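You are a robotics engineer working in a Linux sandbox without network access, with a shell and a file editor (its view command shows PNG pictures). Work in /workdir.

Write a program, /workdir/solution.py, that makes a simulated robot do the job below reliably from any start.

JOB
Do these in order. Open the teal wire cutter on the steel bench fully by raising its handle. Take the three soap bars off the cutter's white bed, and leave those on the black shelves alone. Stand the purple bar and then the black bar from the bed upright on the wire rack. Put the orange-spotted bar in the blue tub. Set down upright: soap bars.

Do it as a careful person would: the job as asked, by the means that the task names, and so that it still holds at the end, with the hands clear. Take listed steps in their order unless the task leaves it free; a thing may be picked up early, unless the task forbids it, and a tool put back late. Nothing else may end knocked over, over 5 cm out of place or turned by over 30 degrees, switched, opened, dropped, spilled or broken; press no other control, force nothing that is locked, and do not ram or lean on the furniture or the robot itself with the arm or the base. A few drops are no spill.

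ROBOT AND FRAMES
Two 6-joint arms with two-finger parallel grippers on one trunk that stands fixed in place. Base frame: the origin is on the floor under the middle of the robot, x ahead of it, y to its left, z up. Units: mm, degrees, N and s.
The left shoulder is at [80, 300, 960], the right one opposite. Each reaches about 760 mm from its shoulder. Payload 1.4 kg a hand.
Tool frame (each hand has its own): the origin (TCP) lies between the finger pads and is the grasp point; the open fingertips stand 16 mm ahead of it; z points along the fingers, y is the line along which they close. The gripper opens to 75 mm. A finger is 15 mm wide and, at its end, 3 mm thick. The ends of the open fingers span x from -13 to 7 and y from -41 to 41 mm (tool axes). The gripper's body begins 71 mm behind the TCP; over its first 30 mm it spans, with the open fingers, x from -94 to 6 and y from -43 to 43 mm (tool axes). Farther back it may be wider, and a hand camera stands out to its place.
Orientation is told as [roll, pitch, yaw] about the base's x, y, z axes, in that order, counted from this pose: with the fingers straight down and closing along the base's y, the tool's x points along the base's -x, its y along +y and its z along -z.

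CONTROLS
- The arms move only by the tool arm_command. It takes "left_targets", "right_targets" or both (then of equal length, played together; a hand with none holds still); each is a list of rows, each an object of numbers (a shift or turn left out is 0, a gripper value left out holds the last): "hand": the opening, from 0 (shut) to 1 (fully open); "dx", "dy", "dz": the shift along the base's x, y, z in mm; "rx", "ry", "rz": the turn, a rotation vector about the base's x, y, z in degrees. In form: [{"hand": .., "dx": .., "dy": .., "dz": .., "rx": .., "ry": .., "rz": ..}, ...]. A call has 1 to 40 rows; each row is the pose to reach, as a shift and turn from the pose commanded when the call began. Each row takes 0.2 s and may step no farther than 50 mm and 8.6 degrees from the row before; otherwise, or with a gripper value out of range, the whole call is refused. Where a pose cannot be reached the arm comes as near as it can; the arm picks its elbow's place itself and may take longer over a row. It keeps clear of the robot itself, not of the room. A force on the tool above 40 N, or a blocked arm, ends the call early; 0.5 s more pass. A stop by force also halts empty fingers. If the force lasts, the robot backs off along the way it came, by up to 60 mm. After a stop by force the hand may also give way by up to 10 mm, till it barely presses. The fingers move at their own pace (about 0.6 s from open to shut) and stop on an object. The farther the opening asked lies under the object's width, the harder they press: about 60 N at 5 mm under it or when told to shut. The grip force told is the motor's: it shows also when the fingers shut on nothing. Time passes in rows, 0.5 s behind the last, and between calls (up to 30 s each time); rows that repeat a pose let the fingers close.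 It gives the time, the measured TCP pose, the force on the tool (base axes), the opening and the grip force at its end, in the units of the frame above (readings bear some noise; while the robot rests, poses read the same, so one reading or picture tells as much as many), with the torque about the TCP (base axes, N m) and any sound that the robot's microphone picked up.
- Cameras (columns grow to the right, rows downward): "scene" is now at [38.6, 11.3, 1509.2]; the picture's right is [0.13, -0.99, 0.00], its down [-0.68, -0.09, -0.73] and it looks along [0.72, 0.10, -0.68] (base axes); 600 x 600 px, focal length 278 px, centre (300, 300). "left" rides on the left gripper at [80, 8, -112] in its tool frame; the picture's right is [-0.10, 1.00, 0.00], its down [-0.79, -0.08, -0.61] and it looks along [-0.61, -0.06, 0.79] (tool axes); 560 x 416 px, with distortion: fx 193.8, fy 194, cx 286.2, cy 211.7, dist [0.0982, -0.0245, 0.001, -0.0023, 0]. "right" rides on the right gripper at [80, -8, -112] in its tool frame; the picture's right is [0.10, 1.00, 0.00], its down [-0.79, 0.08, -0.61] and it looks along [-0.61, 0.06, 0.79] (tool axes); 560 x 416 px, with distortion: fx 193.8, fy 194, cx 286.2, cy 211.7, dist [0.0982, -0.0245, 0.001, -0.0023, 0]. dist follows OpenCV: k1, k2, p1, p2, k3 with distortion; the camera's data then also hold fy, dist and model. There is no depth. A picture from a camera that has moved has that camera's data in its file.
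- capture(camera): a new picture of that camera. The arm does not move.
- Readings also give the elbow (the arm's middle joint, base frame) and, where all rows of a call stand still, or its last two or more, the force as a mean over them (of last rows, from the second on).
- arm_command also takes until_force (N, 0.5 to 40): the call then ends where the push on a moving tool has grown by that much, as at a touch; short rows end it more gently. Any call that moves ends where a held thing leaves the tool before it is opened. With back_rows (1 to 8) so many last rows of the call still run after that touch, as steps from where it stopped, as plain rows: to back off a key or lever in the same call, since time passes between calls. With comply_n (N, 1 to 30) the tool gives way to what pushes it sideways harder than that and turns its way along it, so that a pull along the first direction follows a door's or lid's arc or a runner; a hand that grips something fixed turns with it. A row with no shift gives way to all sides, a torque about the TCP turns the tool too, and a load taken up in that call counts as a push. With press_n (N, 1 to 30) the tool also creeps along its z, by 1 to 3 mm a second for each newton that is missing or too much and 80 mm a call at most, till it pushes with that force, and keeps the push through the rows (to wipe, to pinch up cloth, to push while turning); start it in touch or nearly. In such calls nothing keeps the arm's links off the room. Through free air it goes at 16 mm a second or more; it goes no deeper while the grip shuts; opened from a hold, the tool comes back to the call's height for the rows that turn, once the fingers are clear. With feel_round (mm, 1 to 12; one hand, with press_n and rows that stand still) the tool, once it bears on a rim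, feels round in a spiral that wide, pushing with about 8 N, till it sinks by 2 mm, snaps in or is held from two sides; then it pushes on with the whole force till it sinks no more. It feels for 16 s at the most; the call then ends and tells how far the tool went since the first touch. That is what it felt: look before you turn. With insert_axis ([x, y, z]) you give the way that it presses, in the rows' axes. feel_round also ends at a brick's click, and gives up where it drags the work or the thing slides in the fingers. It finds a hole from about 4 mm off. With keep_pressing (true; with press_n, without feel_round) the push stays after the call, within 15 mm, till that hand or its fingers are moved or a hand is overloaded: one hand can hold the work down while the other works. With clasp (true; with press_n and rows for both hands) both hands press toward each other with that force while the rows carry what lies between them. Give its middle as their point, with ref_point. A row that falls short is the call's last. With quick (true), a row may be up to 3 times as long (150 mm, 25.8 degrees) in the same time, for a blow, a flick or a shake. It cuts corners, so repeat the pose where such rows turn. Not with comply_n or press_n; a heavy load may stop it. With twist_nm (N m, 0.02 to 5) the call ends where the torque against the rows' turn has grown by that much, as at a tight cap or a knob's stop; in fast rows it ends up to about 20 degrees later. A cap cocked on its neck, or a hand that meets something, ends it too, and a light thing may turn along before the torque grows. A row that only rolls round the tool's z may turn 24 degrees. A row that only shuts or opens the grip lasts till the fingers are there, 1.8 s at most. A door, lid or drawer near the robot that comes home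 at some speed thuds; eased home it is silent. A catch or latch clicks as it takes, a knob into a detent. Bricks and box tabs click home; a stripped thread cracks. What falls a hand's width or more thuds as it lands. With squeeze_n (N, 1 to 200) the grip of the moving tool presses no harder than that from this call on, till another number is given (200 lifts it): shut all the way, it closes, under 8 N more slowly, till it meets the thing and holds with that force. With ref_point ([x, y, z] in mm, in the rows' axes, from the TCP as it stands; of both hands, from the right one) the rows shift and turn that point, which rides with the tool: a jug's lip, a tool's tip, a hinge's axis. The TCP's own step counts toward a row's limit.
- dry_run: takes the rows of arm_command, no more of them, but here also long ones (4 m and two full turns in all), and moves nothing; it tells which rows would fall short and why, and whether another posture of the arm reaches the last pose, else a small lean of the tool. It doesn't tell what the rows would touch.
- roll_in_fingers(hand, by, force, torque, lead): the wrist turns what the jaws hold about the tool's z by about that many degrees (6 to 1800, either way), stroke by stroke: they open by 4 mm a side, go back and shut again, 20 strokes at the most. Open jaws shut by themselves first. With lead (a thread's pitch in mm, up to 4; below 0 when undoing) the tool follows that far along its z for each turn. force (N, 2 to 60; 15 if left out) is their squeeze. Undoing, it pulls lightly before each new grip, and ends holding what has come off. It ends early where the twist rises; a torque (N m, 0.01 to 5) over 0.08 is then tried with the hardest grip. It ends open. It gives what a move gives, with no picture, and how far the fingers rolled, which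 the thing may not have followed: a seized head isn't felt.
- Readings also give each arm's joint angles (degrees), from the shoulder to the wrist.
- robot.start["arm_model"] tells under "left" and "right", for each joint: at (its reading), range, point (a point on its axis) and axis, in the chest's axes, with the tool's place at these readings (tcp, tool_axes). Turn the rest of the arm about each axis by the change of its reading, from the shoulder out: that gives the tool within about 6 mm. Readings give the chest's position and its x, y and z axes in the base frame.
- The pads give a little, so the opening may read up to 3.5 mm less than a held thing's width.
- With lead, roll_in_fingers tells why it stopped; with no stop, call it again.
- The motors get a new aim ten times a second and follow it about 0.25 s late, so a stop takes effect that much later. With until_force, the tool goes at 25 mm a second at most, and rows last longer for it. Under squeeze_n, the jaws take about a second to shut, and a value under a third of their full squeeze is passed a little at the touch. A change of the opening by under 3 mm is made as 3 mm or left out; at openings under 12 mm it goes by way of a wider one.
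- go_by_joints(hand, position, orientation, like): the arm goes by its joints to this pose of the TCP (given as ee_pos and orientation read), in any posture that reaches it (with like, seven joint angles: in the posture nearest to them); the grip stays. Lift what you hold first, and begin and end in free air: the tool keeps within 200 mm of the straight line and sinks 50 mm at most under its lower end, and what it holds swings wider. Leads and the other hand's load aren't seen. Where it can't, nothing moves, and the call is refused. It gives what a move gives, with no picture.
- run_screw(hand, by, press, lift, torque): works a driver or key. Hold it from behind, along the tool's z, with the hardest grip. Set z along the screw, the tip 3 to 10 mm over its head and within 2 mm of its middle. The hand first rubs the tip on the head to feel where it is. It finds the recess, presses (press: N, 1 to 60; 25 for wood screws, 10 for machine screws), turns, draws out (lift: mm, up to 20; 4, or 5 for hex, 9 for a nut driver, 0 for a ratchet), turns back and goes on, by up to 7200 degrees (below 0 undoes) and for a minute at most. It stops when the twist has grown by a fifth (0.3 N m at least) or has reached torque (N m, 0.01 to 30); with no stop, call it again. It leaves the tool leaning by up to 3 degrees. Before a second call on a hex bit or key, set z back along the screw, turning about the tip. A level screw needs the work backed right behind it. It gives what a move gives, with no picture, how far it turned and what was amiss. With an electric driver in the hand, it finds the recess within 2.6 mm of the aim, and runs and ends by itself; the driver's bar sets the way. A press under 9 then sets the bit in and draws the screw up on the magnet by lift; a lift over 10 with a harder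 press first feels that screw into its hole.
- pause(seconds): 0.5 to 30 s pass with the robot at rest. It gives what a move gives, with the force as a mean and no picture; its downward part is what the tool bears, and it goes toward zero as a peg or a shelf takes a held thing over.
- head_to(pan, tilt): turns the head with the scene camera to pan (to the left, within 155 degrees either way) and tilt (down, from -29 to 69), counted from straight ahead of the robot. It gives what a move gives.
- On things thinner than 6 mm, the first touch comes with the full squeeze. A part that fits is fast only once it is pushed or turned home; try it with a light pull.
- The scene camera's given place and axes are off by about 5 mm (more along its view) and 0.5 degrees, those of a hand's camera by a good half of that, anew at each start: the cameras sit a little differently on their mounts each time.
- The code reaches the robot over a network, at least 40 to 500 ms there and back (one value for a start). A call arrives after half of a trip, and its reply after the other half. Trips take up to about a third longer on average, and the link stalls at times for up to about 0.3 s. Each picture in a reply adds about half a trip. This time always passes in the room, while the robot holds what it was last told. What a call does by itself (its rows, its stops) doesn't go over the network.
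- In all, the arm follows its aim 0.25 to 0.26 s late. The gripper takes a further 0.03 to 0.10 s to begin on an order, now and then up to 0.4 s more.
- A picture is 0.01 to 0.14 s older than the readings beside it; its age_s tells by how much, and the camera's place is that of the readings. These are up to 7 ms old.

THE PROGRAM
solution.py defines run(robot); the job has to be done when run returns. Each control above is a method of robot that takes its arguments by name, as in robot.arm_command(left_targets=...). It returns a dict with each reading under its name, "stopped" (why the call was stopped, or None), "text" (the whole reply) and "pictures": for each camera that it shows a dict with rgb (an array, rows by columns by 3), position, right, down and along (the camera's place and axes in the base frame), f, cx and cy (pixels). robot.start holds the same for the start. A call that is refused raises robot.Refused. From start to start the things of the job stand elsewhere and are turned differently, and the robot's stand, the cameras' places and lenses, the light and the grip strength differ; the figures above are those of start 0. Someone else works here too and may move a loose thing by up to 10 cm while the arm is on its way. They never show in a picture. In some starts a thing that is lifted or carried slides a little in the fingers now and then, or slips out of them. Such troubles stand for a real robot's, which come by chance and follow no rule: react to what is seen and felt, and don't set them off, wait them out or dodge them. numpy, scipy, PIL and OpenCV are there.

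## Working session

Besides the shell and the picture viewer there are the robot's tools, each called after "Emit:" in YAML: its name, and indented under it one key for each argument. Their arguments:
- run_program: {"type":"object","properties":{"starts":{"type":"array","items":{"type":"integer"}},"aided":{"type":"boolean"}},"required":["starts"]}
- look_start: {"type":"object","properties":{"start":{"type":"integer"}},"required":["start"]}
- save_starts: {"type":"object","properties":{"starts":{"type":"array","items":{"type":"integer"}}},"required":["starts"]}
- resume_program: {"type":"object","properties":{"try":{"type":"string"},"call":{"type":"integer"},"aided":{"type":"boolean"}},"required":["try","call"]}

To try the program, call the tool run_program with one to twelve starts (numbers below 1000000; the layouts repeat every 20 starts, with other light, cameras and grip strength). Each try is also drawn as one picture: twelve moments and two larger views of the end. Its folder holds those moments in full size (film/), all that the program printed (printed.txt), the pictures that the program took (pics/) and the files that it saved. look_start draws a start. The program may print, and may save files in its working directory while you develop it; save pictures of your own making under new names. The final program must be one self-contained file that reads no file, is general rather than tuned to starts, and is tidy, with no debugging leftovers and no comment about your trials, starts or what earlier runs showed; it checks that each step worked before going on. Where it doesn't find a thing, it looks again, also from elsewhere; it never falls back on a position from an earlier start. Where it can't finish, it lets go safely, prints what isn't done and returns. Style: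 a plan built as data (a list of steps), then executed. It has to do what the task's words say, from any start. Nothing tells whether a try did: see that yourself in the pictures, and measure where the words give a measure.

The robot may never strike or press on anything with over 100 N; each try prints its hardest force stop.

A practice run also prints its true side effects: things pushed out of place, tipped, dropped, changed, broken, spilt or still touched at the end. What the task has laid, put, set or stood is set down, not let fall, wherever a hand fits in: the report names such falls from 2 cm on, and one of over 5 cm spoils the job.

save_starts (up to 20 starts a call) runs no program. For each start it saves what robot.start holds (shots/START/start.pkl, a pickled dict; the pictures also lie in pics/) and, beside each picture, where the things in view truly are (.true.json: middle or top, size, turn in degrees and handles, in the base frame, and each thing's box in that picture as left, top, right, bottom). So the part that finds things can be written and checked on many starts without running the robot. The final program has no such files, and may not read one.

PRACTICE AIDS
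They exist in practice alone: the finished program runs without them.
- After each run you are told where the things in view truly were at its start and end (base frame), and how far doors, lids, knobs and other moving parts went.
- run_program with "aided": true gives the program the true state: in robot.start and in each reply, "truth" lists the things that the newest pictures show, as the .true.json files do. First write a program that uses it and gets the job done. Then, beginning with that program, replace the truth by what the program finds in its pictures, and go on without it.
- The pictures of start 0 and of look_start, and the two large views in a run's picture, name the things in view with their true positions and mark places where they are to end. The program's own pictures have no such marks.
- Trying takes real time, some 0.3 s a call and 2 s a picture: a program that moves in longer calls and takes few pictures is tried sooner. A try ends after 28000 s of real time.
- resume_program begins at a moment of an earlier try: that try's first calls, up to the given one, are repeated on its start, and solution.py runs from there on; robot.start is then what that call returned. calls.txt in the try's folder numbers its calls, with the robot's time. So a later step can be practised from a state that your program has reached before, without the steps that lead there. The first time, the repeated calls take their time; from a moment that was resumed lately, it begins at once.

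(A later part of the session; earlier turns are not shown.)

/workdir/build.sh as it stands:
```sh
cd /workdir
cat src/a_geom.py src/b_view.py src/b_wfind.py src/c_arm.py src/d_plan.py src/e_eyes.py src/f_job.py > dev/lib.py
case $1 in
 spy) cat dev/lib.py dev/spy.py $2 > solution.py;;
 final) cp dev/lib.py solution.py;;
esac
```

```bash
cd /workdir && cat src/f_job.py dev/spy.py
```

```text
# ---------------------------------------------------------------- the job

ATTEMPTS = 12


class Job:
    """The moves that the steps of the plan are made of."""

    def __init__(self, robot):
        self.body, self.bench = Body(robot), Bench()
        self.eyes = Eyes(robot, self.body, self.bench)
        self.missed = {}
        self.taken_from = None
        self.pushes = 0

    # ---- getting about

    def begin(self):
        for hand, arm in self.body.arms.items():
            self.body.line(hand, shifted(self.body.aim[hand], (-25, 0, 130)), pace=30)
            self.body.follow(hand, arm.fold(self.body.aim[hand]), 38)
        self.eyes.survey()

    def route(self, hand, goal):
        body = self.body
        held = body.hold.pose if body.holds(hand) else None
        return body.arms[hand].route(body.aim[hand], goal, self.bench.obstacles(), max(body.opening(hand), 30), held)

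    def travel(self, hand, goal):
        way = self.route(hand, goal)
        if way is None:
            raise Trouble(f"no free way for the {hand} hand")
        self.check(hand, self.body.follow(hand, way, 28 if self.body.holds(hand) else 38))
        self.body.trim(hand)

    def reach(self, hand, *poses, pace=14):
        self.check(hand, self.body.line(hand, *poses, pace=pace))

    def check(self, hand, cut):
        """Make sure that a move ran its course, and that the hand still has what it held."""
        body, hold = self.body, self.body.hold
        if body.holds(hand) and (body.opening(hand) < hold.width - 8 or "left the tool" in (cut or "")):
            body.hold = None
            self.eyes.note(hold.colour, self.taken_from)
            self.eyes.last_seen[hold.colour] = origin(body.pose(hand))
            raise Trouble(f"the {hold.colour} bar slipped from the fingers")
        if cut and cut != OUT_OF_REACH:
            raise Trouble(f"the {hand} hand was stopped: {cut}")

    def park(self, hand):
        """Back an empty hand away from whatever it is near, and fold the arm."""
        body, arm = self.body, self.body.arms[hand]
        for _ in range(4):
            here = body.aim[hand]
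            if distance(here, arm.rest()) < 60:
                break
            exits = [here, here @ frame((0, 0, -60)), shifted(here, 60 * UP), shifted(here, 60 * UP) @ frame((0, 0, -60))]
            room = [arm.clearance(pose, self.bench.obstacles(), body.opening(hand)) - 100 * (arm.margin(pose) < -3) for pose in exits]
            way = self.route(hand, arm.rest()) if room[0] > 8 else None
            if way is None:
                body.line(hand, exits[1 + np.argmax(room[1:])])
                way = self.route(hand, arm.rest())
            if way is not None and not body.follow(hand, way, 38):
                body.trim(hand)
        if body.opening(hand) < FULL_OPENING - 2:
            body.grip(hand, FULL_OPENING)

    def stand_back_and_look(self):
        for hand in HANDS:
            if not self.body.holds(hand):
                self.park(hand)
        self.eyes.survey()

    def knows(self, name):
        if self.body.hold and self.body.hold.colour == name:
            return True
        return self.bench.cutter is not None and name in {"cutter", *self.bench.places, *self.bench.bars} - self.eyes.doubted

    def search(self, name):
        """Look at a doubted bar from close by. Look for a missing thing with the head turned, then from over the bench."""
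        bench, eyes = self.bench, self.eyes
        if name in bench.bars:
            eyes.doubted.discard(name)
            return self.look_from_above(name, origin(bench.bars[name]))
        for pan in (25, -25, 0):
            eyes.turn_head(pan)
            if name not in bench.bars and not self.knows(name):
                eyes.survey([name])
        if bench.cutter is None:
            raise Trouble("the cutter is not in sight")
        points = apply(bench.cutter, grid((-180,), (0, -220, 220, -440, 440), (30,)))
        first = np.r_[eyes.last_seen.get(name, points[0])[:2], points[0, 2]]
        for point in [first, *sorted(points, key=lambda point: norm(point - first))]:
            if name not in {"cutter", *bench.places, *bench.bars}:
                eyes.doubted.discard(name)
                self.look_from_above(name, point)

    def look_from_above(self, name, point):
        hand = self.go_to_vantage(point + grid((-50, 50), (-50, 50), (0,)), SEARCH_RANGE)
        if hand:
            self.eyes.look_at(hand, name, point)
            self.park(hand)

    def go_to_vantage(self, points, away):
        """Bring a hand to where its camera shows the points. Returns the hand, or None if neither gets there."""
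        for hand, pose in vantage(self.body.arms, self.bench, points, away)[:8]:
            if not self.body.holds(hand) and self.route(hand, pose) is not None:
                self.travel(hand, pose)
                return hand
        return None

    # ---- the cutter

    def cutter_is_open(self):
        return self.bench.cutter is not None and self.bench.angle > (81 if self.pushes < 3 else 73)

    def open_cutter(self):
        """Swing the handle up in a pinch; where the arm is too short for all of that, push it on with the fingertips."""
        pinch = plan_handle(self.body.arms, self.bench, (3, -4), HANDLE_OPENING, 6) if self.bench.angle < 65 else None
        if pinch:
            return self.swing_handle(pinch)
        self.pushes += 1
        push = plan_handle(self.body.arms, self.bench, (-24,), PUSHING_OPENING, 1.5)
        if push is None:
            raise Trouble("the handle is out of reach")
        self.approach_handle(push, PUSHING_OPENING, (50, 20))
        self.raise_handle(push)
        self.leave_handle(push)

    def swing_handle(self, grip):
        body, hand = self.body, grip.hand
        self.approach_handle(grip, HANDLE_OPENING, (70, 35))
        self.reach(hand, handle_pose(self.bench.cutter, grip, self.bench.angle), pace=12)
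        body.grip(hand, 0)
        pinched = 12 < body.opening(hand) < 26
        if pinched:
            self.raise_handle(grip)
        body.grip(hand, HANDLE_RELEASE if pinched else HANDLE_OPENING)
        self.leave_handle(grip)
        if not pinched:
            raise Trouble("the fingers did not close on the handle")

    def approach_handle(self, grip, opening, stand_offs):
        self.body.grip(grip.hand, opening)
        for back in stand_offs:
            self.travel(grip.hand, handle_pose(self.bench.cutter, grip, self.bench.angle, back))
            self.eyes.hand_view(grip.hand)

    def raise_handle(self, grip):
        bench = self.bench
        arc = [handle_pose(bench.cutter, grip, angle) for angle in np.linspace(bench.angle, grip.end, 8)]
        self.body.line(grip.hand, *arc, pace=10)
        bench.angle = np.interp(np.argmin([distance(pose, self.body.aim[grip.hand]) for pose in arc]), (0, 7), (bench.angle, grip.end))

    def leave_handle(self, grip):
        self.body.line(grip.hand, shifted(handle_pose(self.bench.cutter, grip, self.bench.angle, 60), 6 * UP), pace=16)

    # ---- the bars

    def bar_is_placed(self, colour, place):
        bar = self.bench.bars.get(colour)
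        return bar is not None and self.knows(colour) and is_upright(bar) and self.bench.site(bar).name == place

    def move_bar(self, colour, place, follower=None):
        """One pick and set-down: to the bar's place if an arm can, else to a rest on the bench."""
        if place == "tub" and self.bench.crumbs is None:
            return self.look_into_tub()
        move = self.choose_move(colour, place, follower)
        if self.body.hold is None:
            self.pick(colour, move)
        print(f"the {move.hand} hand takes the {colour} bar to the {move.site.name}")
        self.set_down(colour, move)

    def choose_move(self, colour, place, follower):
        """The best move for which there are free ways to the bar and on to its spot."""
        body, bench = self.body, self.bench
        for move in plan_moves(body.arms, bench, colour, place, follower, body.hold):
            grasp = GRASPS[move.grasp]
            over_spot = move.site.exit(move.spot @ grasp)[-1]
            if body.hold:
                free = self.route(move.hand, over_spot) is not None
            else:
                site, tool = bench.site(bench.bars[colour]), bench.bars[colour] @ grasp
                carry = partial(body.arms[move.hand].route, site.exit(tool)[-1], over_spot, bench.obstacles(colour), 30, np.linalg.inv(grasp))
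                free = self.route(move.hand, site.entry(tool)) is not None and carry() is not None
            if free:
                return move
        raise Trouble(f"no way to move the {colour} bar")

    def pick(self, colour, move):
        body, bench, hand, grasp = self.body, self.bench, move.hand, GRASPS[move.grasp]
        site = bench.site(bench.bars[colour])
        self.travel(hand, site.entry(bench.bars[colour] @ grasp))
        for share in (0.45, 0):
            self.home_in(hand, colour)
            self.reach(hand, site.entry(bench.bars[colour] @ grasp, share))
        bar = bench.bars[colour]
        tool, site = bar @ grasp, bench.site(bar)
        if distance(body.pose(hand), tool) < 15:
            body.grip(hand, 0)
        self.eyes.note(colour, None)
        if abs(body.opening(hand) - GRASP_WIDTHS[move.grasp]) > 5:
            body.grip(hand, FULL_OPENING)
            body.line(hand, site.entry(tool))
            raise Trouble(f"the fingers did not close on the {colour} bar")
        self.eyes.verdicts.pop(colour, None)
        self.taken_from = bar
        body.hold = Hold(hand, colour, np.linalg.inv(grasp), GRASP_WIDTHS[move.grasp], False)
        for pose in site.exit(tool)[1:]:
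            self.reach(hand, pose, pace=12)
            body.trim(hand)

    def home_in(self, hand, colour):
        """Correct the hand's and the bar's pose by the hand's camera. A bar that it misses is looked for once more."""
        bar, seen = self.bench.bars[colour], self.eyes.bar_ahead(hand, colour)
        if seen is not None:
            self.eyes.note(colour, seen)
            if not alike(seen, bar, 20, 15):
                raise Trouble(f"the {colour} bar is not where it was seen")
        elif not alike(self.missed.get(colour), bar, 8, 20):
            self.missed[colour] = bar
            raise Trouble(f"the hand's camera does not show the {colour} bar")

    def set_down(self, colour, move):
        body, hand, site = self.body, move.hand, move.site
        self.travel(hand, site.exit(move.spot @ np.linalg.inv(body.hold.pose))[-1])
        spot = self.confirm_spot(move)
        tool = spot @ np.linalg.inv(body.hold.pose)
        if min(body.arms[hand].margin(pose) for pose in site.exit(tool)) < -2:
            raise Trouble(f"the spot for the {colour} bar is out of reach")
        self.reach(hand, site.exit(tool)[-1], shifted(tool, 14 * UP))
        if body.lag(hand)[2] > 12:
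            self.reach(hand, site.exit(tool)[-1])
            raise Trouble(f"something is in the way of the {colour} bar")
        self.touch_down(hand, 40)
        self.release(hand)
        self.eyes.note(colour, spot)
        body.line(hand, site.exit(tool)[1], pace=14)
        seen = self.eyes.bar_ahead(hand, colour)
        if seen is None:
            self.eyes.doubted.add(colour)
        else:
            self.eyes.note(colour, seen)

    def confirm_spot(self, move):
        """Look once more from over the spot, which goes along with the rack or the tub. Returns its pose."""
        name, places = move.site.name, self.bench.places
        if name in places and self.eyes.has_moved(name):
            raise Trouble(f"the {name} is not where it was seen")
        if name != "tub":
            self.eyes.hand_view(move.hand)
            return move.spot
        within = np.linalg.inv(places[name]) @ move.spot
        self.eyes.tub_ahead(move.hand)
        return places[name] @ within

    def touch_down(self, hand, depth):
        """Lower the held bar until the hand stays behind its aim, since something bears the bar."""
        body = self.body
        start, free = body.aim[hand], body.lag(hand)[2]
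        for drop in range(12, depth + 1, 5):
            self.reach(hand, shifted(start, -drop * UP), pace=5)
            if body.lag(hand)[2] > free + 4:
                return

    def release(self, hand):
        """Ease off, so that the hand does not sink once it is open, and let go."""
        body, hold = self.body, self.body.hold
        body.hold = hold._replace(borne=True)
        self.reach(hand, shifted(body.aim[hand], max(body.lag(hand)[2], 0) * UP))
        body.grip(hand, min(hold.width + RELEASE_GAP, FULL_OPENING))
        body.hold = None

    def look_into_tub(self):
        """Note what lies on the tub's floor, for the bar to stand clear of it."""
        hand = self.go_to_vantage(apply(self.bench.places["tub"], grid((-50, 50), (-50, 50), (TUB_FLOOR,))), 230)
        view = hand and self.eyes.tub_ahead(hand)
        self.bench.crumbs = find_crumbs(view, self.bench.places["tub"]) if view else []

    def finish(self):
        """Put down a bar that is still in a hand, and leave both hands clear."""
        hold = self.body.hold
        if hold:
            with contextlib.suppress(Trouble):
                self.touch_down(hold.hand, round(bar_foot(self.body.pose(hold.hand) @ hold.pose) - BENCH_TOP) + 25)
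                self.release(hold.hand)
        for hand in HANDS if self.bench.cutter is not None else ():
            self.park(hand)


def bar_step(words, colour, place, follower=None):
    return Step(words, (place, colour), partial(Job.bar_is_placed, colour=colour, place=place),
                partial(Job.move_bar, colour=colour, place=place, follower=follower))


Step = namedtuple("Step", "words needs is_done attempt")
PLAN = [
    Step("open the cutter", ("cutter",), Job.cutter_is_open, Job.open_cutter),
    bar_step("stand the purple bar on the rack", "purple", "rack", follower="black"),
    bar_step("stand the black bar on the rack", "black", "rack"),
    bar_step("stand the orange-spotted bar in the tub", "orange", "tub"),
]


def execute(job, plan):
    """Attempt the first step that does not hold, look again, and so on. Returns the steps left undone."""
    attempts = Counter()
    while True:
        undone = [step for step in plan if not step.is_done(job)]
        if not undone:
            return []
        step = undone[0]
        attempts[step.words] += 1
        if attempts[step.words] > ATTEMPTS:
            return undone
        missing = [name for name in step.needs if not job.knows(name)]
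        try:
            job.search(missing[0]) if missing else step.attempt(job)
        except (Trouble, job.body.robot.Refused) as trouble:
            print(f"{step.words}: {trouble}")
        job.stand_back_and_look()


def run(robot):
    job = Job(robot)
    try:
        job.begin()
        for step in execute(job, PLAN):
            print("not done:", step.words)
    finally:
        job.finish()


# ======== development only
import pickle, time
NAMES = {"purple": "lavender soap bar", "black": "charcoal soap bar", "orange": "orange-spotted soap bar", "rack": "wire drying rack", "tub": "scrap tub"}
class Spy:
    T = {}; log = []; out = []
def _note(r):
    for t in r.get('truth', ()):
        if 'centre' not in t and 'top' in t: t = dict(t, centre=[*t['top'][:2], 901.0])
        if 'centre' in t and 'crumb' not in t['name'] and 'peg' not in t['name']: Spy.T[t['name']] = t
def _picture(s, cam):
    import sys
    old = dict(Spy.T); r = s.robot.capture(camera=cam); _note(r); f = sys._getframe(2); tag = f.f_code.co_name
    while tag in ('bar_ahead', 'tub_ahead', '_spy_ahead'): f = f.f_back; tag = f.f_code.co_name
    hold = s.body.hold
    for k, v in Spy.T.items():
        if k in old and 'handle' not in k and 'loaf' not in k and 'trigger' not in k and not (hold and k == NAMES[hold.colour]) and norm(np.array(v['centre']) - old[k]['centre']) > 9 and not (tag == 'set_down' and 'bar' in k):
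            print('  MOVED', k, old[k]['centre'], v['centre'], v.get('yaw'), v.get('tilt'), tag, len(Spy.log))
    Spy.log.append(dict(cam=cam, tag=tag, pic=r['pictures'][cam], T=dict(Spy.T), seen=[t['name'] for t in r.get('truth', ())],
        reading={k: v for k, v in s.body.reading.items() if k not in ('pictures', 'truth', 'text')}, carry=hold and hold.colour, hold=hold and tuple(hold),
        offsets={h: s.body.arms[h].offsets for h in HANDS}, aim=dict(s.body.aim), bars=dict(s.bench.bars), places=dict(s.bench.places), cutter=s.bench.cutter, angle=s.bench.angle,
        mounting=s.mounting, last_seen=dict(s.last_seen)))
    return View(r['pictures'][cam])
Eyes.picture = _picture
def _err(bench, name, pose):
    t = Spy.T.get(NAMES[name]); h = Spy.T.get('soap cutter handle')
    if t is None or h is None: return None
    if pose is None: return f'{name} NONE'
    p = frame((*h['pivot'][:2], BENCH_TOP)) @ np.linalg.inv(bench.cutter) @ pose; d = origin(p) - t['centre']
    per = {'tub': 90}.get(name, 180); a = (heading(p) - t['yaw'] - 90 * (name in COLOURS) + per / 2) % per - per / 2
    if name in COLOURS and (t['tilt'] > 12 or not is_upright(p)): return f"{name} {d.round()} tilt {t['tilt']} believed z {p[:3, 2].round(1)}"
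    if norm(d[:2]) > 7 or abs(a) > 10: return f'{name} {d[:2].round()} {a:.0f}'
_survey = Eyes.survey
def _spy_survey(s, *a):
    _survey(s, *a); b = s.bench; h = Spy.T.get('soap cutter handle')
    if h is None or b.cutter is None: return
    E = [_err(b, n, {**b.places, **b.bars}.get(n)) for n in NAMES if not (s.body.hold and s.body.hold.colour == n)]
    if abs(b.angle - h['now']) > 2.5 or 51 < h['now'] < 85: E.append(f"angle {b.angle:.1f} true {h['now']}")
    if any(E): print('  survey', len(Spy.log) - 1, '|'.join(e for e in E if e))
Eyes.survey = _spy_survey
_ahead = Eyes.bar_ahead
def _spy_ahead(s, hand, colour):
    p = _ahead(s, hand, colour); e = _err(s.bench, colour, p)
    if e: print('  ahead', len(Spy.log) - 1, e)
    return p
Eyes.bar_ahead = _spy_ahead
_look = Eyes.look_at
def _spy_look(s, hand, name, point):
    _look(s, hand, name, point); print('  look', len(Spy.log) - 1, name, _err(s.bench, name, {**s.bench.places, **s.bench.bars}.get(name)))
Eyes.look_at = _spy_look
_hold = Eyes.checked_hold
def _spy_hold(s, view, tool):
    h = _hold(s, view, tool)
    if h is not s.body.hold: print('  slid', (origin(h.pose) - origin(s.body.hold.pose)).round(), turn_between(s.body.hold.pose, h.pose).round(), 'true tilt', Spy.T.get(NAMES[h.colour], {}).get('tilt'))
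    return h
Eyes.checked_hold = _spy_hold
_touch = Job.touch_down
def _spy_touch(s, hand, depth):
    z = s.body.aim[hand][2, 3]; l = s.body.lag(hand)[2]; _touch(s, hand, depth); s.eyes.picture(hand); t = Spy.T.get(NAMES[s.body.hold.colour])
    if t: Spy.out = f"  down {z - s.body.aim[hand][2, 3]:.0f} lag {l:.0f}>{s.body.lag(hand)[2]:.0f} foot {t['foot_top_z'][0] - 890:.0f} tilt {t['tilt']}"
Job.touch_down = _spy_touch
_set = Job.set_down
def _spy_set(s, colour, move):
    _set(s, colour, move); t = Spy.T.get(NAMES[colour]); h = Spy.T.get('soap cutter handle')
    if t: print(Spy.out, 'off', (np.array(t['centre'][:2]) - h['pivot'][:2] - apply(np.linalg.inv(s.bench.cutter), origin(move.spot))[:2]).round(), 'price %.0f' % move.price, 'tilt', t['tilt'])
Job.set_down = _spy_set
_run = run
def run(robot):
    try: _run(robot)
    finally: pickle.dump(Spy.log, open('log.pkl', 'wb'))
```

```bash
cd /workdir && cat src/b_view.py
```

```text
# ---------------------------------------------------------------- pictures

FINGER_HULL = np.array([(2, 0, 19), (2, 3, 19), (-8, 0, 17), (-8, 3, 17), (-22, 0, 6), (-57, 0, -40), (-57, 0, -68),
                        (-57, 27, -68), (3, 0, -68), (3, 27, -68), (0, 27, -42)], float)
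PALM_HULLS = [grid((-60, 6), (-43, 43), (-92, -62)), grid((-60, -14), (-30, 30), (-150, -90))]
BALL = apply(turn(grid((0, 60, 120), (0,), (0,))), about("z", np.arange(0, 360, 30))[:, :3, 0]).reshape(-1, 3)
EDGES = np.array([(i, j) for i in range(8) for j in range(i) if bin(i ^ j).count("1") == 1])


def blur(image, sigma):
    return cv2.GaussianBlur(np.asarray(image, np.float32), (0, 0), sigma)


def ramp(values, low, high):
    return np.clip((values - low) / (high - low), 0, 1)


def sample(image, pixels):
    """The image at these positions, and 0 beyond its border."""
    flat = pixels.reshape(-1, 2).astype(np.float32)
    padded = np.concatenate([flat, np.zeros((-len(flat) % 2000 + 2000, 2), np.float32)]).reshape(-1, 2000, 2)
    values = cv2.remap(np.asarray(image, np.float32), padded, None, cv2.INTER_LINEAR)
    return values.reshape((-1,) + image.shape[2:])[:len(flat)].reshape(pixels.shape[:-1] + image.shape[2:])


class View:
    """A picture without distortion, the pose of its camera, and which of its pixels are free of the robot."""

    def __init__(self, picture):
        self.f, self.centre = picture["f"], np.array([picture["cx"], picture["cy"]], float)
        u, _, v = np.linalg.svd(np.array([picture["right"], picture["down"], picture["along"]], float).T)
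        self.pose = self.told = frame(picture["position"], u @ v)
        self.rgb = np.asarray(picture["rgb"], np.float32)
        self.free = np.ones(self.rgb.shape[:2], np.float32)
        self.close = "dist" in picture
        if self.close:
            lens, pinhole = (np.array([[self.f, 0, self.centre[0]], [0, fy, self.centre[1]], [0, 0, 1]])
                             for fy in (picture["fy"], self.f))
            maps = cv2.initUndistortRectifyMap(lens, np.array(picture["dist"], float), None, pinhole,
                                               self.free.shape[::-1], cv2.CV_32FC1)
            self.rgb = cv2.remap(self.rgb, *maps, cv2.INTER_LINEAR, borderMode=cv2.BORDER_REPLICATE)
            self.free = cv2.remap(self.free, *maps, cv2.INTER_NEAREST)
        logs = np.log(blur(self.rgb, 0.7) + 12)
        tints = logs[..., (0, 2)] - logs[..., 1:2]
        self.red, self.blue = np.moveaxis(tints - np.median(tints[self.free > 0], 0), -1, 0)
        self.light = logs.mean(-1)
        self.news = np.ones_like(self.free)   # how much each pixel may show something that was moved

    def project(self, points, pose=None):
        local = apply(np.linalg.inv(self.pose if pose is None else pose), points)
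        return self.f * local[..., :2] / np.maximum(local[..., 2:], 1) + self.centre

    def rays(self, pixels):
        local = np.concatenate([(pixels - self.centre) / self.f, np.ones(pixels.shape[:-1] + (1,))], -1)
        return (local / norm(local)[..., None]) @ self.pose[:3, :3].T

    def on_plane(self, pixels, height):
        rays = self.rays(pixels)
        return origin(self.pose) + rays * (height - self.pose[2, 3]) / np.minimum(rays[..., 2:], -1e-3)

    def mask(self, hulls, grow=0, pose=None):
        """The pixels that these convex solids cover."""
        covered = np.zeros(self.free.shape, np.uint8)
        for hull in hulls:
            pixels = np.clip(self.project(hull, pose), -5000, 5000)
            cv2.fillConvexPoly(covered, cv2.convexHull(np.round(pixels).astype(np.int32)), 1)
        return cv2.dilate(covered, cv2.getStructuringElement(cv2.MORPH_ELLIPSE, (2 * grow + 1,) * 2)) > 0

    def hide_gripper(self, tool, opening):
        finger = FINGER_HULL + (0, opening / 2, 0)
        self.free[self.mask([finger, finger * (1, -1, 1)] + PALM_HULLS, 6, np.linalg.inv(tool) @ self.told)] = 0

    def hide_balls(self, centres, radii):
        depths = apply(np.linalg.inv(self.pose), centres)[:, 2]
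        self.free[self.mask([c + r * BALL for c, r, d in zip(centres, radii, depths) if d > 2 * r], 3)] = 0

    def hide_box(self, pose, half):
        self.free[self.mask([apply(pose, CORNERS * half)], 2)] = 0

    def depths(self, boxes):
        """How far each pixel's ray goes before it meets a box."""
        depths = np.full(self.free.shape, 9999, np.float32)
        for b in boxes:
            rows, columns = np.nonzero(self.mask([apply(b.pose, CORNERS * b.half)], 1))
            reached = cast([b], origin(self.pose), self.rays(np.stack([columns, rows], -1)))[1]
            depths[rows, columns] = np.minimum(depths[rows, columns], reached)
        return depths

    def change_from(self, earlier):
        """How much each pixel differs from an earlier view from the same place."""
        steps = np.dstack([self.light - earlier.light, 2 * (self.red - earlier.red), 2 * (self.blue - earlier.blue)])
        return np.maximum(ramp(blur(norm(steps - np.median(steps, (0, 1))), 1), 0.06, 0.13), 1 - earlier.free)

    def neutral(self):
        return ramp(np.hypot(self.red, self.blue), 0.16, 0.08)

    def smooth(self):
        return cv2.medianBlur(self.light, 5)

    def soap(self, colour, scale):
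        """How much each pixel looks like the bar of this colour, at so many pixels to the mm."""
        if colour == "purple":
            return ramp(self.red + self.blue, 0.03, 0.1) * ramp(self.red, -0.01, 0.03)
        if colour == "orange":
            return ramp(-self.blue, 0.05, 0.13) * ramp(self.red, -0.03, 0.01)
        around = cv2.morphologyEx(self.smooth(), cv2.MORPH_CLOSE, np.ones((2 * round(45 * scale) + 1,) * 2))
        marbling = blur(np.abs(self.light - blur(self.light, 4.5 * scale)), 4.5 * scale)
        return ramp(around - self.smooth(), 0.1, 0.35) * ramp(marbling, 0.012, 0.03) * self.neutral()

    def teal(self):
        return ramp(-self.red, 0.12, 0.36) * ramp(-self.red * 0.45 - self.blue, -0.02, 0.08) * ramp(self.blue - self.red * 0.6, 0, 0.08)

    def tub_blue(self):
        return ramp(self.blue - self.red, 0.16, 0.28) * ramp(self.blue + self.red * 0.4, -0.02, 0.04) * ramp(-self.red, 0.02, 0.1)


def climb(score, centre, spread, rounds=8, count=1200, seeds=None):
    """The parameters that score best, by drawing ever closer round the best so far. Also gives their score.

    score(parameters, fineness) rates many at once; fineness grows from 0 to 1.
    """
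    random = np.random.default_rng(0)
    spread = np.asarray(spread, float)
    drawn = centre + spread * random.normal(size=(3 * count, len(spread))) if seeds is None else seeds
    for fineness in np.r_[np.linspace(0, 1, rounds - 2), 1, 1]:
        scores = score(drawn, fineness)
        order = np.argsort(-scores)[:count // 30]
        best, top = drawn[order], scores[order[0]]
        scatter = np.cov(best.T) * 0.6 + np.diag((spread * (0.012 + 0.1 * (1 - fineness))) ** 2)
        steps = random.multivariate_normal(0 * spread, scatter, count) * random.uniform(0.2, 1.4, (count, 1))
        drawn = np.concatenate([best, best[random.integers(len(best), size=count)] + steps])
    return best[0], top


LOOKS = {"teal": "teal", "handle": "teal", "arch": "teal", "tub": "blue", "floor": "blue", "white": "white", "foot": "black",
         "purple": "purple", "black": "black", "orange": "orange"}


class Outline:
    """The edges at which boxes should stand out in a picture, and how well the picture shows an edge beside each."""

    def __init__(self, view, boxes, reach, kinds):
        solid = [b for b in boxes if b.kind in LOOKS]
        eye, found = origin(view.pose), []
        for n, b in enumerate(solid):
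            for start, end in apply(b.pose, CORNERS * b.half)[EDGES] if b.kind in kinds else ():
                count = math.ceil(norm(end - start) / 6)
                way = (end - start) / count
                found += [[n, *(start + (k + 0.5) * way), *way] for k in range(count)]
        parts, points, ways = np.split(np.array(found), (1, 4), axis=1)
        pixels = view.project(points)
        along = view.project(points + ways) - pixels
        lengths = norm(along) + 1e-9
        along /= lengths[:, None]
        across = along[:, ::-1] * (1, -1)
        sides = np.array([cast(solid, eye, view.rays(pixels + step * across))[0] for step in (-1.2, 1.2)])
        looks = np.array([LOOKS[b.kind] for b in solid] + ["other"])[sides]
        keep = (looks[0] != looks[1]) & (sides == parts.T).any(0) & (sample(view.free, pixels) > 0.9)
        keep &= (cast(solid, eye, view.rays(pixels))[1] > norm(points - eye) - 2) & ((points - eye) @ view.pose[:3, 2] > 30)
        self.points, self.pixels, self.across, self.reach = points[keep], pixels[keep], across[keep], reach
        self.parts, self.weights = [solid[int(n)] for n in parts[keep, 0]], np.minimum(lengths[keep], 8)
        self.profiles = self.profile(view, along[keep], looks[:, keep]) if keep.any() else None
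        self.blurred = {}

    def profile(self, view, along, looks):
        """For each point, in half pixels across its edge: how sharp a step lies there, and with the right colours."""
        lines = (self.pixels[:, None, None] + span(self.reach + 3, 0.5)[:, None, None] * self.across[:, None, None]
                 + np.array([-3, -1, 1, 3])[:, None] * along[:, None, None])
        tones = sample(np.dstack([view.light / 0.3, view.red / 0.16, view.blue / 0.16]), lines).mean(2)
        step = norm(tones[:, 8:-4] - tones[:, 4:-8]).astype(np.float32)
        sharp = np.tanh(1.5 * step) * (step / (cv2.dilate(step, np.ones((1, 9))) + 1e-3)) ** 4
        hues = sample(np.dstack([view.teal(), view.tub_blue()]), lines).mean(2)
        wanted = np.stack([(looks[0] == hue) * 1.0 - (looks[1] == hue) for hue in ("teal", "blue")], -1)
        agreement = np.clip(2 * ((hues[:, :-12] - hues[:, 12:]) * wanted[:, None]).sum(-1), -1 / 3, 1)
        fits = sharp * np.where(wanted.any(1)[:, None], 0.25 + 0.75 * agreement, 0.7)
        free = cv2.erode(sample(view.free, lines).min(2), np.ones((1, 13)))[:, 6:-6]
        return np.where(free > 0.9, fits, 0.15).astype(np.float32)

    def score(self, pixels, slack):
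        """How well the points fit at these places, from 0 to 1, allowing them some pixels of slack."""
        if slack not in self.blurred:
            wide = cv2.dilate(self.profiles, np.ones((1, 2 * round(slack) + 1)))
            self.blurred[slack] = cv2.GaussianBlur(wide, (8 * math.ceil(slack) + 1, 1), 1.2 * slack)
        off = np.einsum("...ij,ij->...i", pixels - self.pixels, self.across)
        fits = sample(self.blurred[slack], np.stack([2 * (off + self.reach), 0 * off + np.arange(len(self.pixels))], -1))
        return fits @ self.weights / self.weights.sum()


Fit = namedtuple("Fit", "values quality length")
Sighting = namedtuple("Sighting", "pose worth")
UNSEEN = Sighting(None, 0.0)


def align(view, scene, kinds, start, doubt, reach, expected=None, stiffness=0.002):
    """Adjust values until the outline of a scene lies on the edges of the picture. None if too little is in view.

    scene(values) gives the camera's pose and the boxes, also for many rows of values at once. The search
    goes a few times doubt round start, and up to reach pixels; straying from expected costs a little.
    """
    values, expected = np.array(start, float), np.array(start if expected is None else expected, float)
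    for share in (1, 0.5, 0.2):
        view.pose, boxes = scene(values)
        edges = Outline(view, boxes, max(round(share * reach), 5), kinds)
        if len(edges.points) < 8:
            return None
        owners = np.array([[b is part for b in boxes].index(True) for part in edges.parts])
        local = np.array([apply(np.linalg.inv(b.pose), p) for b, p in zip(edges.parts, edges.points)])

        def score(drawn, fineness):
            camera, moved = scene(drawn)
            points = np.empty((len(drawn), len(local), 3))
            for n in np.unique(owners):
                points[:, owners == n] = apply(moved[n].pose, local[owners == n])
            slack = max(share * reach / 9, 1.2) ** (1 - fineness) * 0.8 ** fineness
            return edges.score(view.project(points, camera), slack) - stiffness * (((drawn - expected) / doubt) ** 2).sum(1)

        values, quality = climb(score, values, share * np.asarray(doubt), 9, 90 * len(values) + 300)
    view.pose = scene(values)[0]
    return Fit(values, quality, edges.weights.sum())


# ---------------------------------------------------------------- finding the cutter

CUTTER_KINDS = ("teal", "handle", "white", "foot")


def nudged(pose, change):
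    """A pose shifted and turned in its own axes by the six numbers of each change."""
    return pose @ frame(change[..., :3]) @ turn(change[..., 3:6])


def standing(parameters):
    """Poses on the bench from x, y and yaw."""
    x, y, yaw = np.moveaxis(parameters[..., :3], -1, 0)
    return frame(np.stack([x, y, 0 * x + BENCH_TOP], -1)) @ about("z", yaw)


def rough_cutter(view, known):
    """The cutter's x, y, yaw and opening angle that put the most of its teal beams on teal."""
    teal = view.teal() * view.free
    if teal.sum() < 200:
        return None
    middle = view.on_plane(np.array(cv2.minMaxLoc(blur(teal, 70))[3], float), BENCH_TOP + 130)
    fixed = [((-136, -160, 14), (-136, 160, 14)), ((0, -170, 50), (0, 170, 50))]
    fixed += [((-250, side, 16), (-150, side, 16)) for side in (-175, 175)]
    lid = [((-180, -175, 0), (-180, 175, 0)), (HANDLE - (0, 170, 0), HANDLE + (0, 170, 0))]
    lid += [((x0, side, z0), (x1, side, z1)) for (x0, z0), (x1, z1) in zip(ARCH, ARCH[1:]) for side in (-167, 167)]
    beams = [np.linspace(a, b, 2 + int(math.dist(a, b) / 22))[1:] for a, b in fixed + lid]
    swings = np.concatenate([np.full(len(beam), n >= len(fixed)) for n, beam in enumerate(beams)])
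    points = np.concatenate(beams) + np.outer(swings, HINGE_HEIGHT * UP)

    def score(drawn, fineness):
        sigma = 3.5 - 2.3 * fineness
        covered = np.minimum(sample(blur(teal, sigma), view.project(place_cutter(points, swings, drawn))) * sigma, 1)
        return covered[:, swings].mean(1) + covered[:, ~swings].mean(1) - (np.abs(drawn[:, 3] - 44) > 48)

    seeds = grid(middle[0] + 40 + span(156, 12), middle[1] + span(84, 12), span(32, 8), np.arange(6, 90, 8))
    if known is not None:
        seeds = np.vstack([seeds, grid(known[0, 3] + span(6, 3), known[1, 3] + span(6, 3), [heading(known)], range(0, 90, 2))])
    return climb(score, None, (20, 20, 8, 10), 7, 1800, seeds)[0]


def place_cutter(points, swings, parameters):
    """Points of the shut cutter, some of which swing with the lid, for each x, y, yaw and opening angle."""
    cutter = standing(parameters)
    lid = hinge(cutter, parameters[..., 3]) @ frame(-HINGE_HEIGHT * UP)
    return np.where(swings[:, None], apply(lid, points), apply(cutter, points))


CAMERA_DOUBT = (4, 4, 7, 0.45, 0.45, 0.45)
JOINT_DOUBT = np.array([0.8, 1.3, 1.7, 2.2, 2.5, 2.5])


def find_cutter(view, known):
    """A sighting of the cutter, and its opening angle. Corrects the pose of the scene camera on the way."""
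    def scene(values):
        return nudged(view.told, values[..., 4:]), cutter_boxes(standing(values), values[..., 3])

    guess = rough_cutter(view, known)
    fit = None if guess is None else align(view, scene, CUTTER_KINDS, np.r_[guess, np.zeros(6)], (12, 10, 3, 4, *CAMERA_DOUBT), 10, stiffness=0.004)
    return (Sighting(standing(fit.values), fit.quality), fit.values[3]) if fit else (UNSEEN, None)


def find_hand(view, arm, tool, boxes, kinds):
    """The offsets of an arm's joints from their readings, going by known things in its hand's picture."""
    mount = np.linalg.inv(tool) @ view.told
    return align(view, lambda offsets: (arm.bent(tool, offsets) @ mount, boxes), kinds,
                 arm.offsets, JOINT_DOUBT, 45, 0.8 * arm.offsets, 0.003)
```

```bash
cd /workdir && cat src/b_wfind.py dev/data.py dev/t_held.py
```

```text
# ---------------------------------------------------------------- finding the loose things

FACE = grid((-0.75, -0.25, 0.25, 0.75), (-0.75, -0.25, 0.25, 0.75))
FACES = np.array([np.insert(FACE, axis, 1, axis=1) for axis in range(3)])
STANCE_CHANCES = {"upright": 1.0, "flat": 0.92, "on edge": 0.88}
WORK_DEPTH = 100.0   # how far behind the hinge things are looked for


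def face_points(poses, half, eye):
    """Points on the three faces of a box that are turned to an eye, given in the box's own axes."""
    return apply(poses, (FACES * half * np.sign(eye)[:, None, None]).reshape(len(poses), -1, 3))


def face_areas(half, eye):
    """The area that each of those points stands for, as seen from the eye."""
    return np.repeat(np.maximum(np.abs(eye) - half, 0) / norm(eye)[:, None] * 4 * np.prod(half) / half / len(FACE), len(FACE), 1)


def covering(view, colour, depths, half, poses):
    """For a box in each pose: how much of the colour it covers, less other pixels, in square mm seen face on."""
    eye = apply(np.linalg.inv(poses), origin(view.pose))
    points, areas = face_points(poses, half, eye), face_areas(half, eye)
    pixels = view.project(points)
    in_view = (sample(depths, pixels) > norm(points - origin(view.pose)) - 3) * sample(view.free, pixels)
    return (areas * in_view * (sample(colour, pixels) - 0.35)).sum(1)


def blobs(view, colour, size, height, count):
    """Where on a level the most of a colour lies, for some patches about this many pixels wide."""
    smooth = blur(colour * view.free, size / 2)
    rows, columns = np.nonzero(smooth == cv2.dilate(smooth, np.ones((2 * round(size) + 1,) * 2)))
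    best = np.argsort(-smooth[rows, columns])[:count]
    return view.on_plane(np.stack([columns[best], rows[best]], -1).astype(float), height)[:, :2]


def scale_at(view, point):
    return view.f / norm(point - origin(view.pose))


def level(view, height):
    """For each pixel, the point at this height that it shows."""
    return view.on_plane(np.dstack(np.indices(view.free.shape)[::-1]), height)


def on_bench(view, bench, height):
    """The pixels that show the front part of the bench at this height."""
    x, y, _ = np.moveaxis(apply(np.linalg.inv(bench.cutter), level(view, height)), -1, 0)
    return (x > BENCH_FRONT) & (x < WORK_DEPTH + 50) & (np.abs(y) < 750)


def find_tub(view, bench, scale):
    """The tub, by its colour and then its outline. Where it was seen before wins over a place that is hardly better."""
    blue, height = view.tub_blue(), BENCH_TOP + TUB_RIM / 2
    half, lift = np.array([TUB_HALF - 4, TUB_HALF - 4, TUB_RIM / 2]), frame(UP * TUB_RIM / 2)
    depths = view.depths([b for b in cutter_boxes(bench.cutter, bench.angle) if b.kind in LOOKS])
    x, y = blobs(view, blue * on_bench(view, bench, height), 100 * scale, height, 1)[0]
    seeds = grid(x + span(64, 8), y + span(64, 8), range(0, 90, 10))
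    rough, area = climb(lambda drawn, _: covering(view, blue, depths, half, standing(drawn) @ lift), None, (8, 8, 8), 5, 600, seeds)
    best = trace_tub(view, bench, standing(rough), scale) if area > 2000 else UNSEEN
    kept = trace_tub(view, bench, bench.places["tub"], scale) if "tub" in bench.places else UNSEEN
    return kept if kept.worth > 0.85 * best.worth else best


def trace_tub(view, bench, tub, scale):
    """The sighting of the tub whose outline fits best, close to a pose."""
    others = [b for b in bench.things() if b.kind not in ("tub", "floor")]
    fit = align(view, lambda values: (view.pose, tub_boxes(standing(values)) + others), ("tub",),
                (*tub[:2, 3], heading(tub)), (8, 8, 6), 24 * scale)
    return Sighting(standing(fit.values), fit.quality) if fit and fit.length > 300 * scale else UNSEEN


def find_crumbs(view, tub):
    """The points of the tub, in its own frame, at which something lies on its floor."""
    boxes = tub_boxes(tub)
    floor = (view.depths(boxes[-1:]) < view.depths(boxes[:-1])) & (view.free > 0)
    floor = cv2.erode(floor.astype(np.uint8), np.ones((3, 3))) > 0
    warmth = view.red - view.blue
    marks = floor & (warmth > np.median(warmth[floor]) + 0.14)
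    _, _, sizes, middles = cv2.connectedComponentsWithStats(marks.astype(np.uint8))
    return apply(np.linalg.inv(tub), view.on_plane(middles[1:][sizes[1:, cv2.CC_STAT_AREA] > 3], BENCH_TOP + TUB_FLOOR + 2))


def find_rack(view, bench, scale):
    """The rack, by its pattern of thin lines. Where it was seen before wins over a place that is hardly better."""
    height = BENCH_TOP + RACK_TOP
    others = [apply(b.pose, CORNERS * b.half) for b in bench.things() if b.kind != "rack"]
    clear = on_bench(view, bench, height) & ~view.mask(others, 2) & (view.free > 0)
    ridges = ramp(np.abs(view.light - view.smooth()), 0.015, 0.08) * cv2.erode(view.neutral(), np.ones((3, 3))) * clear
    lengthwise, across = np.linspace(-1, 1, 25), np.linspace(-1, 1, 13)
    wires = np.linspace(-1, 1, RACK_WIRES)
    between = np.linspace(-1, 1, RACK_WIRES + 1) * RACK_WIRES / (RACK_WIRES - 1)
    patterns = [np.insert(np.vstack([grid(lengthwise, lines), grid((-end, end), across)]) * RACK_HALF, 2, RACK_TOP - 1.5, axis=1)
                for lines, end in ((wires, 1), (between, 1.08), ((-1.3, 1.3), 1.14))]

    def score(drawn, fineness):
        marks = blur(np.dstack([ridges, clear]), 8 * scale * (1 - fineness) + 0.3)
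        on, off, outside = (sample(marks, view.project(apply(standing(drawn), p))).mean(1) for p in patterns)
        return on[:, 0] + 0.1 * (1 - on[:, 1]) - 0.5 * fineness * off[:, 0] - 0.7 * outside[:, 0]

    seeds = np.vstack([grid(x + span(90, 15), y + span(90, 15), range(0, 180, 12))
                       for x, y in blobs(view, ridges, 70 * scale, height, 4)])
    values, worth = climb(score, None, (15, 15, 8), 9, 1200, seeds)
    if "rack" in bench.places:
        rack = bench.places["rack"]
        kept = climb(lambda drawn, _: score(drawn, 1), np.r_[rack[:2, 3], heading(rack)], (3, 3, 1), 4, 300)
        values, worth = kept if kept[1] > 0.8 * worth else (values, worth)
    return Sighting(standing(values), worth)


class BarMatcher:
    """Rates poses of one bar in a picture, from 0 to 1: by the steps at its edges and the colour of its faces."""

    MIDDLES = CORNERS[EDGES].mean(1)
    POINTS = np.linspace(*np.swapaxes(np.minimum(CORNERS[EDGES] * BAR_HALF, BAR_HALF - BAR_WAVES * UP), 0, 1), 9, axis=1)[:, 1::2]

    def __init__(self, view, colour, others, near):
        self.view, self.scale = view, scale_at(view, near)
        self.soap = view.soap(colour, self.scale) * view.news
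        self.depths = np.where(view.free > 0, view.depths([b for b in others if b.kind in LOOKS]), 0)
        self.tones = np.dstack([view.light / 0.25, view.red / 0.05, view.blue / 0.05])
        self.blurred = {}

    def shown(self, points):
        pixels = self.view.project(points)
        return pixels, sample(self.depths, pixels.round()) > norm(points - origin(self.view.pose)) - 3

    def __call__(self, poses, fineness):
        reach = max(7 * self.scale, 1.1) ** (1 - fineness) * 1.1 ** fineness
        if reach not in self.blurred:
            self.blurred[reach] = blur(self.tones, 0.5 * reach)
        eye = apply(np.linalg.inv(poses), origin(self.view.pose))
        facing = (self.MIDDLES * eye[:, None] - BAR_HALF) / norm(eye)[:, None, None]
        less, more = np.moveaxis(np.sort(facing - 9 * (self.MIDDLES == 0), -1)[..., 1:], -1, 0)
        pixels, shown = self.shown(apply(poses, self.POINTS.reshape(-1, 3)).reshape(-1, *self.POINTS.shape))
        along = pixels[:, :, -1] - pixels[:, :, 0]
        across = (reach * along[..., ::-1] * (1, -1) / (norm(along)[..., None] + 1e-6))[:, :, None]
        steps = (sample(self.blurred[reach], pixels + across) - sample(self.blurred[reach], pixels - across)) * shown[..., None]
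        steps = norm(steps.sum(2)) / np.maximum(shown.sum(2), 1)
        lengths = norm(along) * shown.mean(2) * np.where(less > 0, 0.7 * ramp(less, 0.03, 0.2), more > 0)
        edges = (lengths * steps / (steps + 0.7)).sum(1) / (lengths.sum(1) + 40 * self.scale)
        pixels, shown = self.shown(face_points(poses, BAR_HALF, eye))
        areas = face_areas(BAR_HALF, eye) + 1e-6
        in_view = ramp((areas * shown).sum(1) / areas.sum(1), 0.15, 0.55) * (norm(eye) > 90)
        coloured = ramp((areas * shown * sample(self.soap, pixels)).sum(1) / ((areas * shown).sum(1) + 100), 0.05, 0.6)
        return edges * np.sqrt(coloured * in_view)

    def trace(self, bar, doubt):
        """The best sighting close to a pose, given the doubt in its x, y, z and yaw."""
        def score(drawn, fineness):
            return self(moved(bar, drawn), fineness) - 0.006 * ((drawn / doubt) ** 2).sum(1)

        values, worth = climb(score, np.zeros(4), doubt, 8, 600)
        return Sighting(moved(bar, values), worth)

    def search(self, bench, centre, reach, as_cut=False):
        """The best sighting of the bar at rest within reach of a point; as cut, it stands upright on the bed."""
        height = BENCH_TOP + 50
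        within = (norm((level(self.view, height) - centre)[..., :2]) < reach + 40) & on_bench(self.view, bench, height) & (self.depths > 0)
        seeds = np.vstack([grid(x + span(48, 8), y + span(40, 8), range(0, 180, 20))
                           for x, y in blobs(self.view, self.soap * within, 35 * self.scale, height, 4)])
        found = []
        for stance, chance in [("upright", 1)] if as_cut else STANCE_CHANCES.items():
            def resting(values):
                return bar_pose(*values.T[:2], bench.support(values)[1], values.T[2], stance)

            def score(drawn, fineness):
                poses = resting(drawn)
                depth = apply(np.linalg.inv(bench.cutter), origin(poses))[:, 0]
                allowed = bench.support(drawn)[0] == "bed" if as_cut else (depth > BENCH_FRONT) & (depth < WORK_DEPTH)
                return self(poses, fineness) * allowed - 0.03 * (norm(drawn[:, :2] - centre[:2]) / reach) ** 2

            values, worth = climb(score, None, (8, 8, 15), 7, 900, seeds)
            found.append(Sighting(resting(values), chance * worth))
        return max(found, key=lambda sighting: sighting.worth)


def moved(pose, values):
    """A pose shifted along the base axes and turned about the upright, by the four numbers of each row."""
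    return frame(origin(pose) + values[..., :3]) @ about("z", values[..., 3]) @ frame(axes=pose[:3, :3])


def find_held_bar(view, tool, colour, held):
    """The pose in the tool of the bar between the fingers, which may have slid and tipped from the given one."""
    matcher = BarMatcher(view, colour, [], origin(tool))

    def slid(values):
        return frame(origin(held) + values[..., :3]) @ about("y", values[..., 3]) @ frame(axes=held[:3, :3])

    def score(drawn, fineness):
        return matcher(tool @ slid(drawn), fineness) - 0.01 * ((drawn / (25, 2, 25, 15)) ** 2).sum(1)

    values, worth = climb(score, None, (6, 2, 6, 6), 8, 900, grid(span(48, 4), (0,), span(48, 4), span(36, 6)))
    return Sighting(slid(values), worth)
import sys,glob,pickle,time; sys.path.insert(0,'/workdir/dev')
from lib import *
from PIL import Image
np.set_printoptions(linewidth=200,suppress=True,precision=1)
NAMES = {"purple": "lavender soap bar", "black": "charcoal soap bar", "orange": "orange-spotted soap bar"}
def entries(pat='*'):
    for f in sorted(glob.glob(f'/workdir/runs/{pat}/log.pkl')):
        for n,e in enumerate(pickle.load(open(f,'rb'))):
            e['id']=f.split('/')[-2]+':%d'%n
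            if e['carry'] in NAMES.values(): e['carry']=[k for k in NAMES if NAMES[k]==e['carry']][0]
            if e['tag']=='survey' and e['cam']=='scene': e['tag']='parked'
            yield e
def read_pose(e,h):
    rd=e['reading']; return frame(rd[h+'_ee_pos'],Rotation.from_euler('xyz',rd[h+'_orientation'],degrees=True).as_matrix())@FINGERS_DOWN
def true_bench(e):
    T=e['T']; b=Bench(); b.rack=b.tub=None; h=T['soap cutter handle']; b.cutter=frame((*h['pivot'][:2],890))@about('z',T.get('wire soap cutter',dict(yaw=90))['yaw']-90); b.angle=h['now']
    fl=lambda t: frame((*(t['centre'] if 'centre' in t else t['top'])[:2],890))@about('z',t['yaw'])
    if 'wire drying rack' in T: b.places['rack']=b.rack=fl(T['wire drying rack'])
    if 'scrap tub' in T: b.places['tub']=b.tub=fl(T['scrap tub'])
    for c,n in NAMES.items():
        if n in T and c!=e['carry'] and T[n]['tilt']<12: b.bars[c]=bar_pose(*T[n]['centre'][:2],T[n]['foot_top_z'][0],T[n]['yaw']+90)
    return b
def overlay(v,boxes,k=1.5,crop=None,col=(255,0,0),im=None):
    if im is None: im=cv2.resize(np.clip(v.rgb,0,255).astype(np.uint8),None,fx=k,fy=k,interpolation=cv2.INTER_CUBIC)
    eye=origin(v.pose); boxes=[b for b in boxes if b.kind not in('wires','pegs','arch')]
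    for b in boxes:
        c=apply(b.pose,CORNERS*b.half)
        P=np.concatenate([np.linspace(c[i],c[j],max(2,int(norm(c[i]-c[j])/4))) for i,j in EDGES]); D=P-eye; L=norm(D)
        ok=(cast(boxes,eye,D/L[:,None])[1]>L-1)&(D@v.pose[:3,2]>20)
        for u in v.project(P[ok]):
            if np.abs(u).max()<2000: cv2.circle(im,tuple(((u+.5)*k-.5).round().astype(int).tolist()),0,col)
    return im
def fin(im,txt=''):
    if im.shape[0]!=im.shape[1] and abs(im.shape[1]/im.shape[0]-560/416)<.01: im=np.ascontiguousarray(im[::-1,::-1])
    im=np.ascontiguousarray(im); cv2.putText(im,txt,(3,13),0,0.45,(255,255,0)); return im
def tile(ims,cols,out='/workdir/pics/m.png'):
    h=max(i.shape[0] for i in ims); w=max(i.shape[1] for i in ims)
    W=np.zeros((h*((len(ims)+cols-1)//cols),w*cols,3),np.uint8)
    for k,i in enumerate(ims):
        if i.ndim==2: i=np.dstack([i]*3)
        W[k//cols*h:k//cols*h+i.shape[0],k%cols*w:k%cols*w+i.shape[1]]=i
    Image.fromarray(W).save(out)
def shot(s,cam='scene'): return pickle.load(open(f'/workdir/shots/{s}/start.pkl','rb'))['pictures'][cam]

def get(id):
    run,n=id.split(':'); return list(entries(run))[int(n)]
def crop(im,v,p,k,w=400,h=300):
    c=(v.project(np.array([p],float))[0]*k).astype(int); im=cv2.copyMakeBorder(im,900,900,900,900,0); return im[c[1]+900-h//2:c[1]+900+h//2,c[0]+900-w//2:c[0]+900+w//2]
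START=pickle.load(open('/workdir/shots/0/start.pkl','rb'))
def replay(e,E=None):
    """Eyes in the state in which this picture was taken"""
    class R:
        start=START
        def capture(s,camera): return dict(pictures={camera:e['pic']})
    r=R(); body=Body(r); body.reading=e['reading']; b=Bench(); b.cutter=e['cutter']; b.angle=e['angle']; b.bars=dict(e['bars']); b.places=dict(e['places'])
    for h in HANDS: body.arms[h].offsets=e['offsets'][h]
    body.aim=dict(e['aim']); body.hold=e['hold'] and Hold(*e['hold'])
    eyes=Eyes(r,body,b); eyes.mounting=e['mounting']; eyes.last_seen=dict(e['last_seen']); return eyes
def true_bar(e,c):
    t=e['T'][NAMES[c]]; b=true_bench(e); return e['cutter']@np.linalg.inv(b.cutter)@bar_pose(*t['centre'][:2],t['foot_top_z'][0],t['yaw']+90)
from data import *
from multiprocessing import Pool
def one(a):
    e,held=a; h=e['cam']; c=e['carry']; v=View(e['pic']); tool=read_pose(e,h); v.hide_gripper(tool,e['reading'][h+'_grip_width'])
    s=find_held_bar(v,tool,c,held); t=e['T'][NAMES[c]]; arm=Body(type('R',(),dict(start=START))).arms[h]; B=arm.bent(tool,e['offsets'][h])@s.pose
    d=np.array([*(origin(s.pose)-origin(held)),turn_between(held,s.pose)[1],100*s.worth]); err=[B[2,3]-t['centre'][2],np.degrees(np.arccos(B[2,2])),t['tilt']]
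    im=overlay(v,[Box(tool@s.pose,BAR_HALF,c)],1.3,col=(0,255,0))[:400,230:520]
    return e['id'],c,d,np.array(err),fin(im[::-1,::-1],e['id'][4:]+' %d'%d[4])
A=[]; held=None
for e in entries(sys.argv[1]):
    if not e.get('hold'): held=None; continue
    if held is None: held=e['hold'][2]
    if e['cam']!='scene' and e['tag'] in sys.argv[2].split(','): A.append((e,held))
ims=[]
for id,c,d,err,im in Pool(2).imap(one,A):
    print(id,c[0],d.round(),err.round()); ims.append(im)
tile(ims[:18],6)
```

```bash
cd /workdir && sh build.sh lib && cd dev && OMP_NUM_THREADS=1 python t_held.py '012_*' confirm_spot,_spy_touch 2>&1 | tail -30
```

```text
012_start28:7 p [ 9. -1. -6. 11. 56.] [-9. 11.  4.]
012_start28:14 b [ 7. -0. -2. -1. 63.] [-1.  2.  1.]
012_start28:23 o [ 6.  2. -5. -4. 67.] [3. 4. 1.]
012_start29:7 p [24. -0. 19.  3. 57.] [ 4.  5. 11.]
012_start29:10 p [26. -0. 23. -9. 56.] [-2.  0.  1.]
012_start29:17 b [ 27.  -0.  20. -14.  64.] [-1. 13. 19.]
012_start29:20 b [28. -1. 16. -6. 62.] [-2.  6.  5.]
012_start29:23 b [30. -0. 14. -3. 64.] [-1.  8.  3.]
012_start29:26 b [30. -1. 13. -3. 64.] [-3.  9.  1.]
012_start29:29 b [30. -1. 12. -3. 65.] [-3.  8.  1.]
012_start29:32 b [30. -1. 12. -6. 65.] [-3.  5.  1.]
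012_start29:35 b [30. -1. 11. -8. 62.] [-1.  4.  2.]
012_start29:38 b [30. -1. 11. -8. 63.] [-1.  4.  2.]
012_start29:41 b [31. -1.  9. -4. 66.] [-3.  5.  3.]
012_start29:44 b [31. -1.  8. -3. 66.] [-3.  6.  3.]
012_start29:47 b [30. -1.  8. -4. 66.] [-2.  6.  4.]
012_start29:50 b [31. -1. 10. -4. 67.] [-4.  5.  4.]
012_start30:7 p [ 4. -0. -9.  2. 54.] [5. 1. 2.]
012_start30:14 b [ 2.  1. -5. -5. 62.] [2. 5. 1.]
012_start30:23 o [-1.  1. -1. -0. 66.] [-0.  0.  0.]
012_start31:7 p [-0.  1. -6. -4. 60.] [6. 5. 4.]
012_start31:14 b [15. -2. -6. -5. 58.] [-2.  5.  1.]
012_start31:23 o [ 2. -1.  3.  7. 67.] [2. 7. 3.]
```

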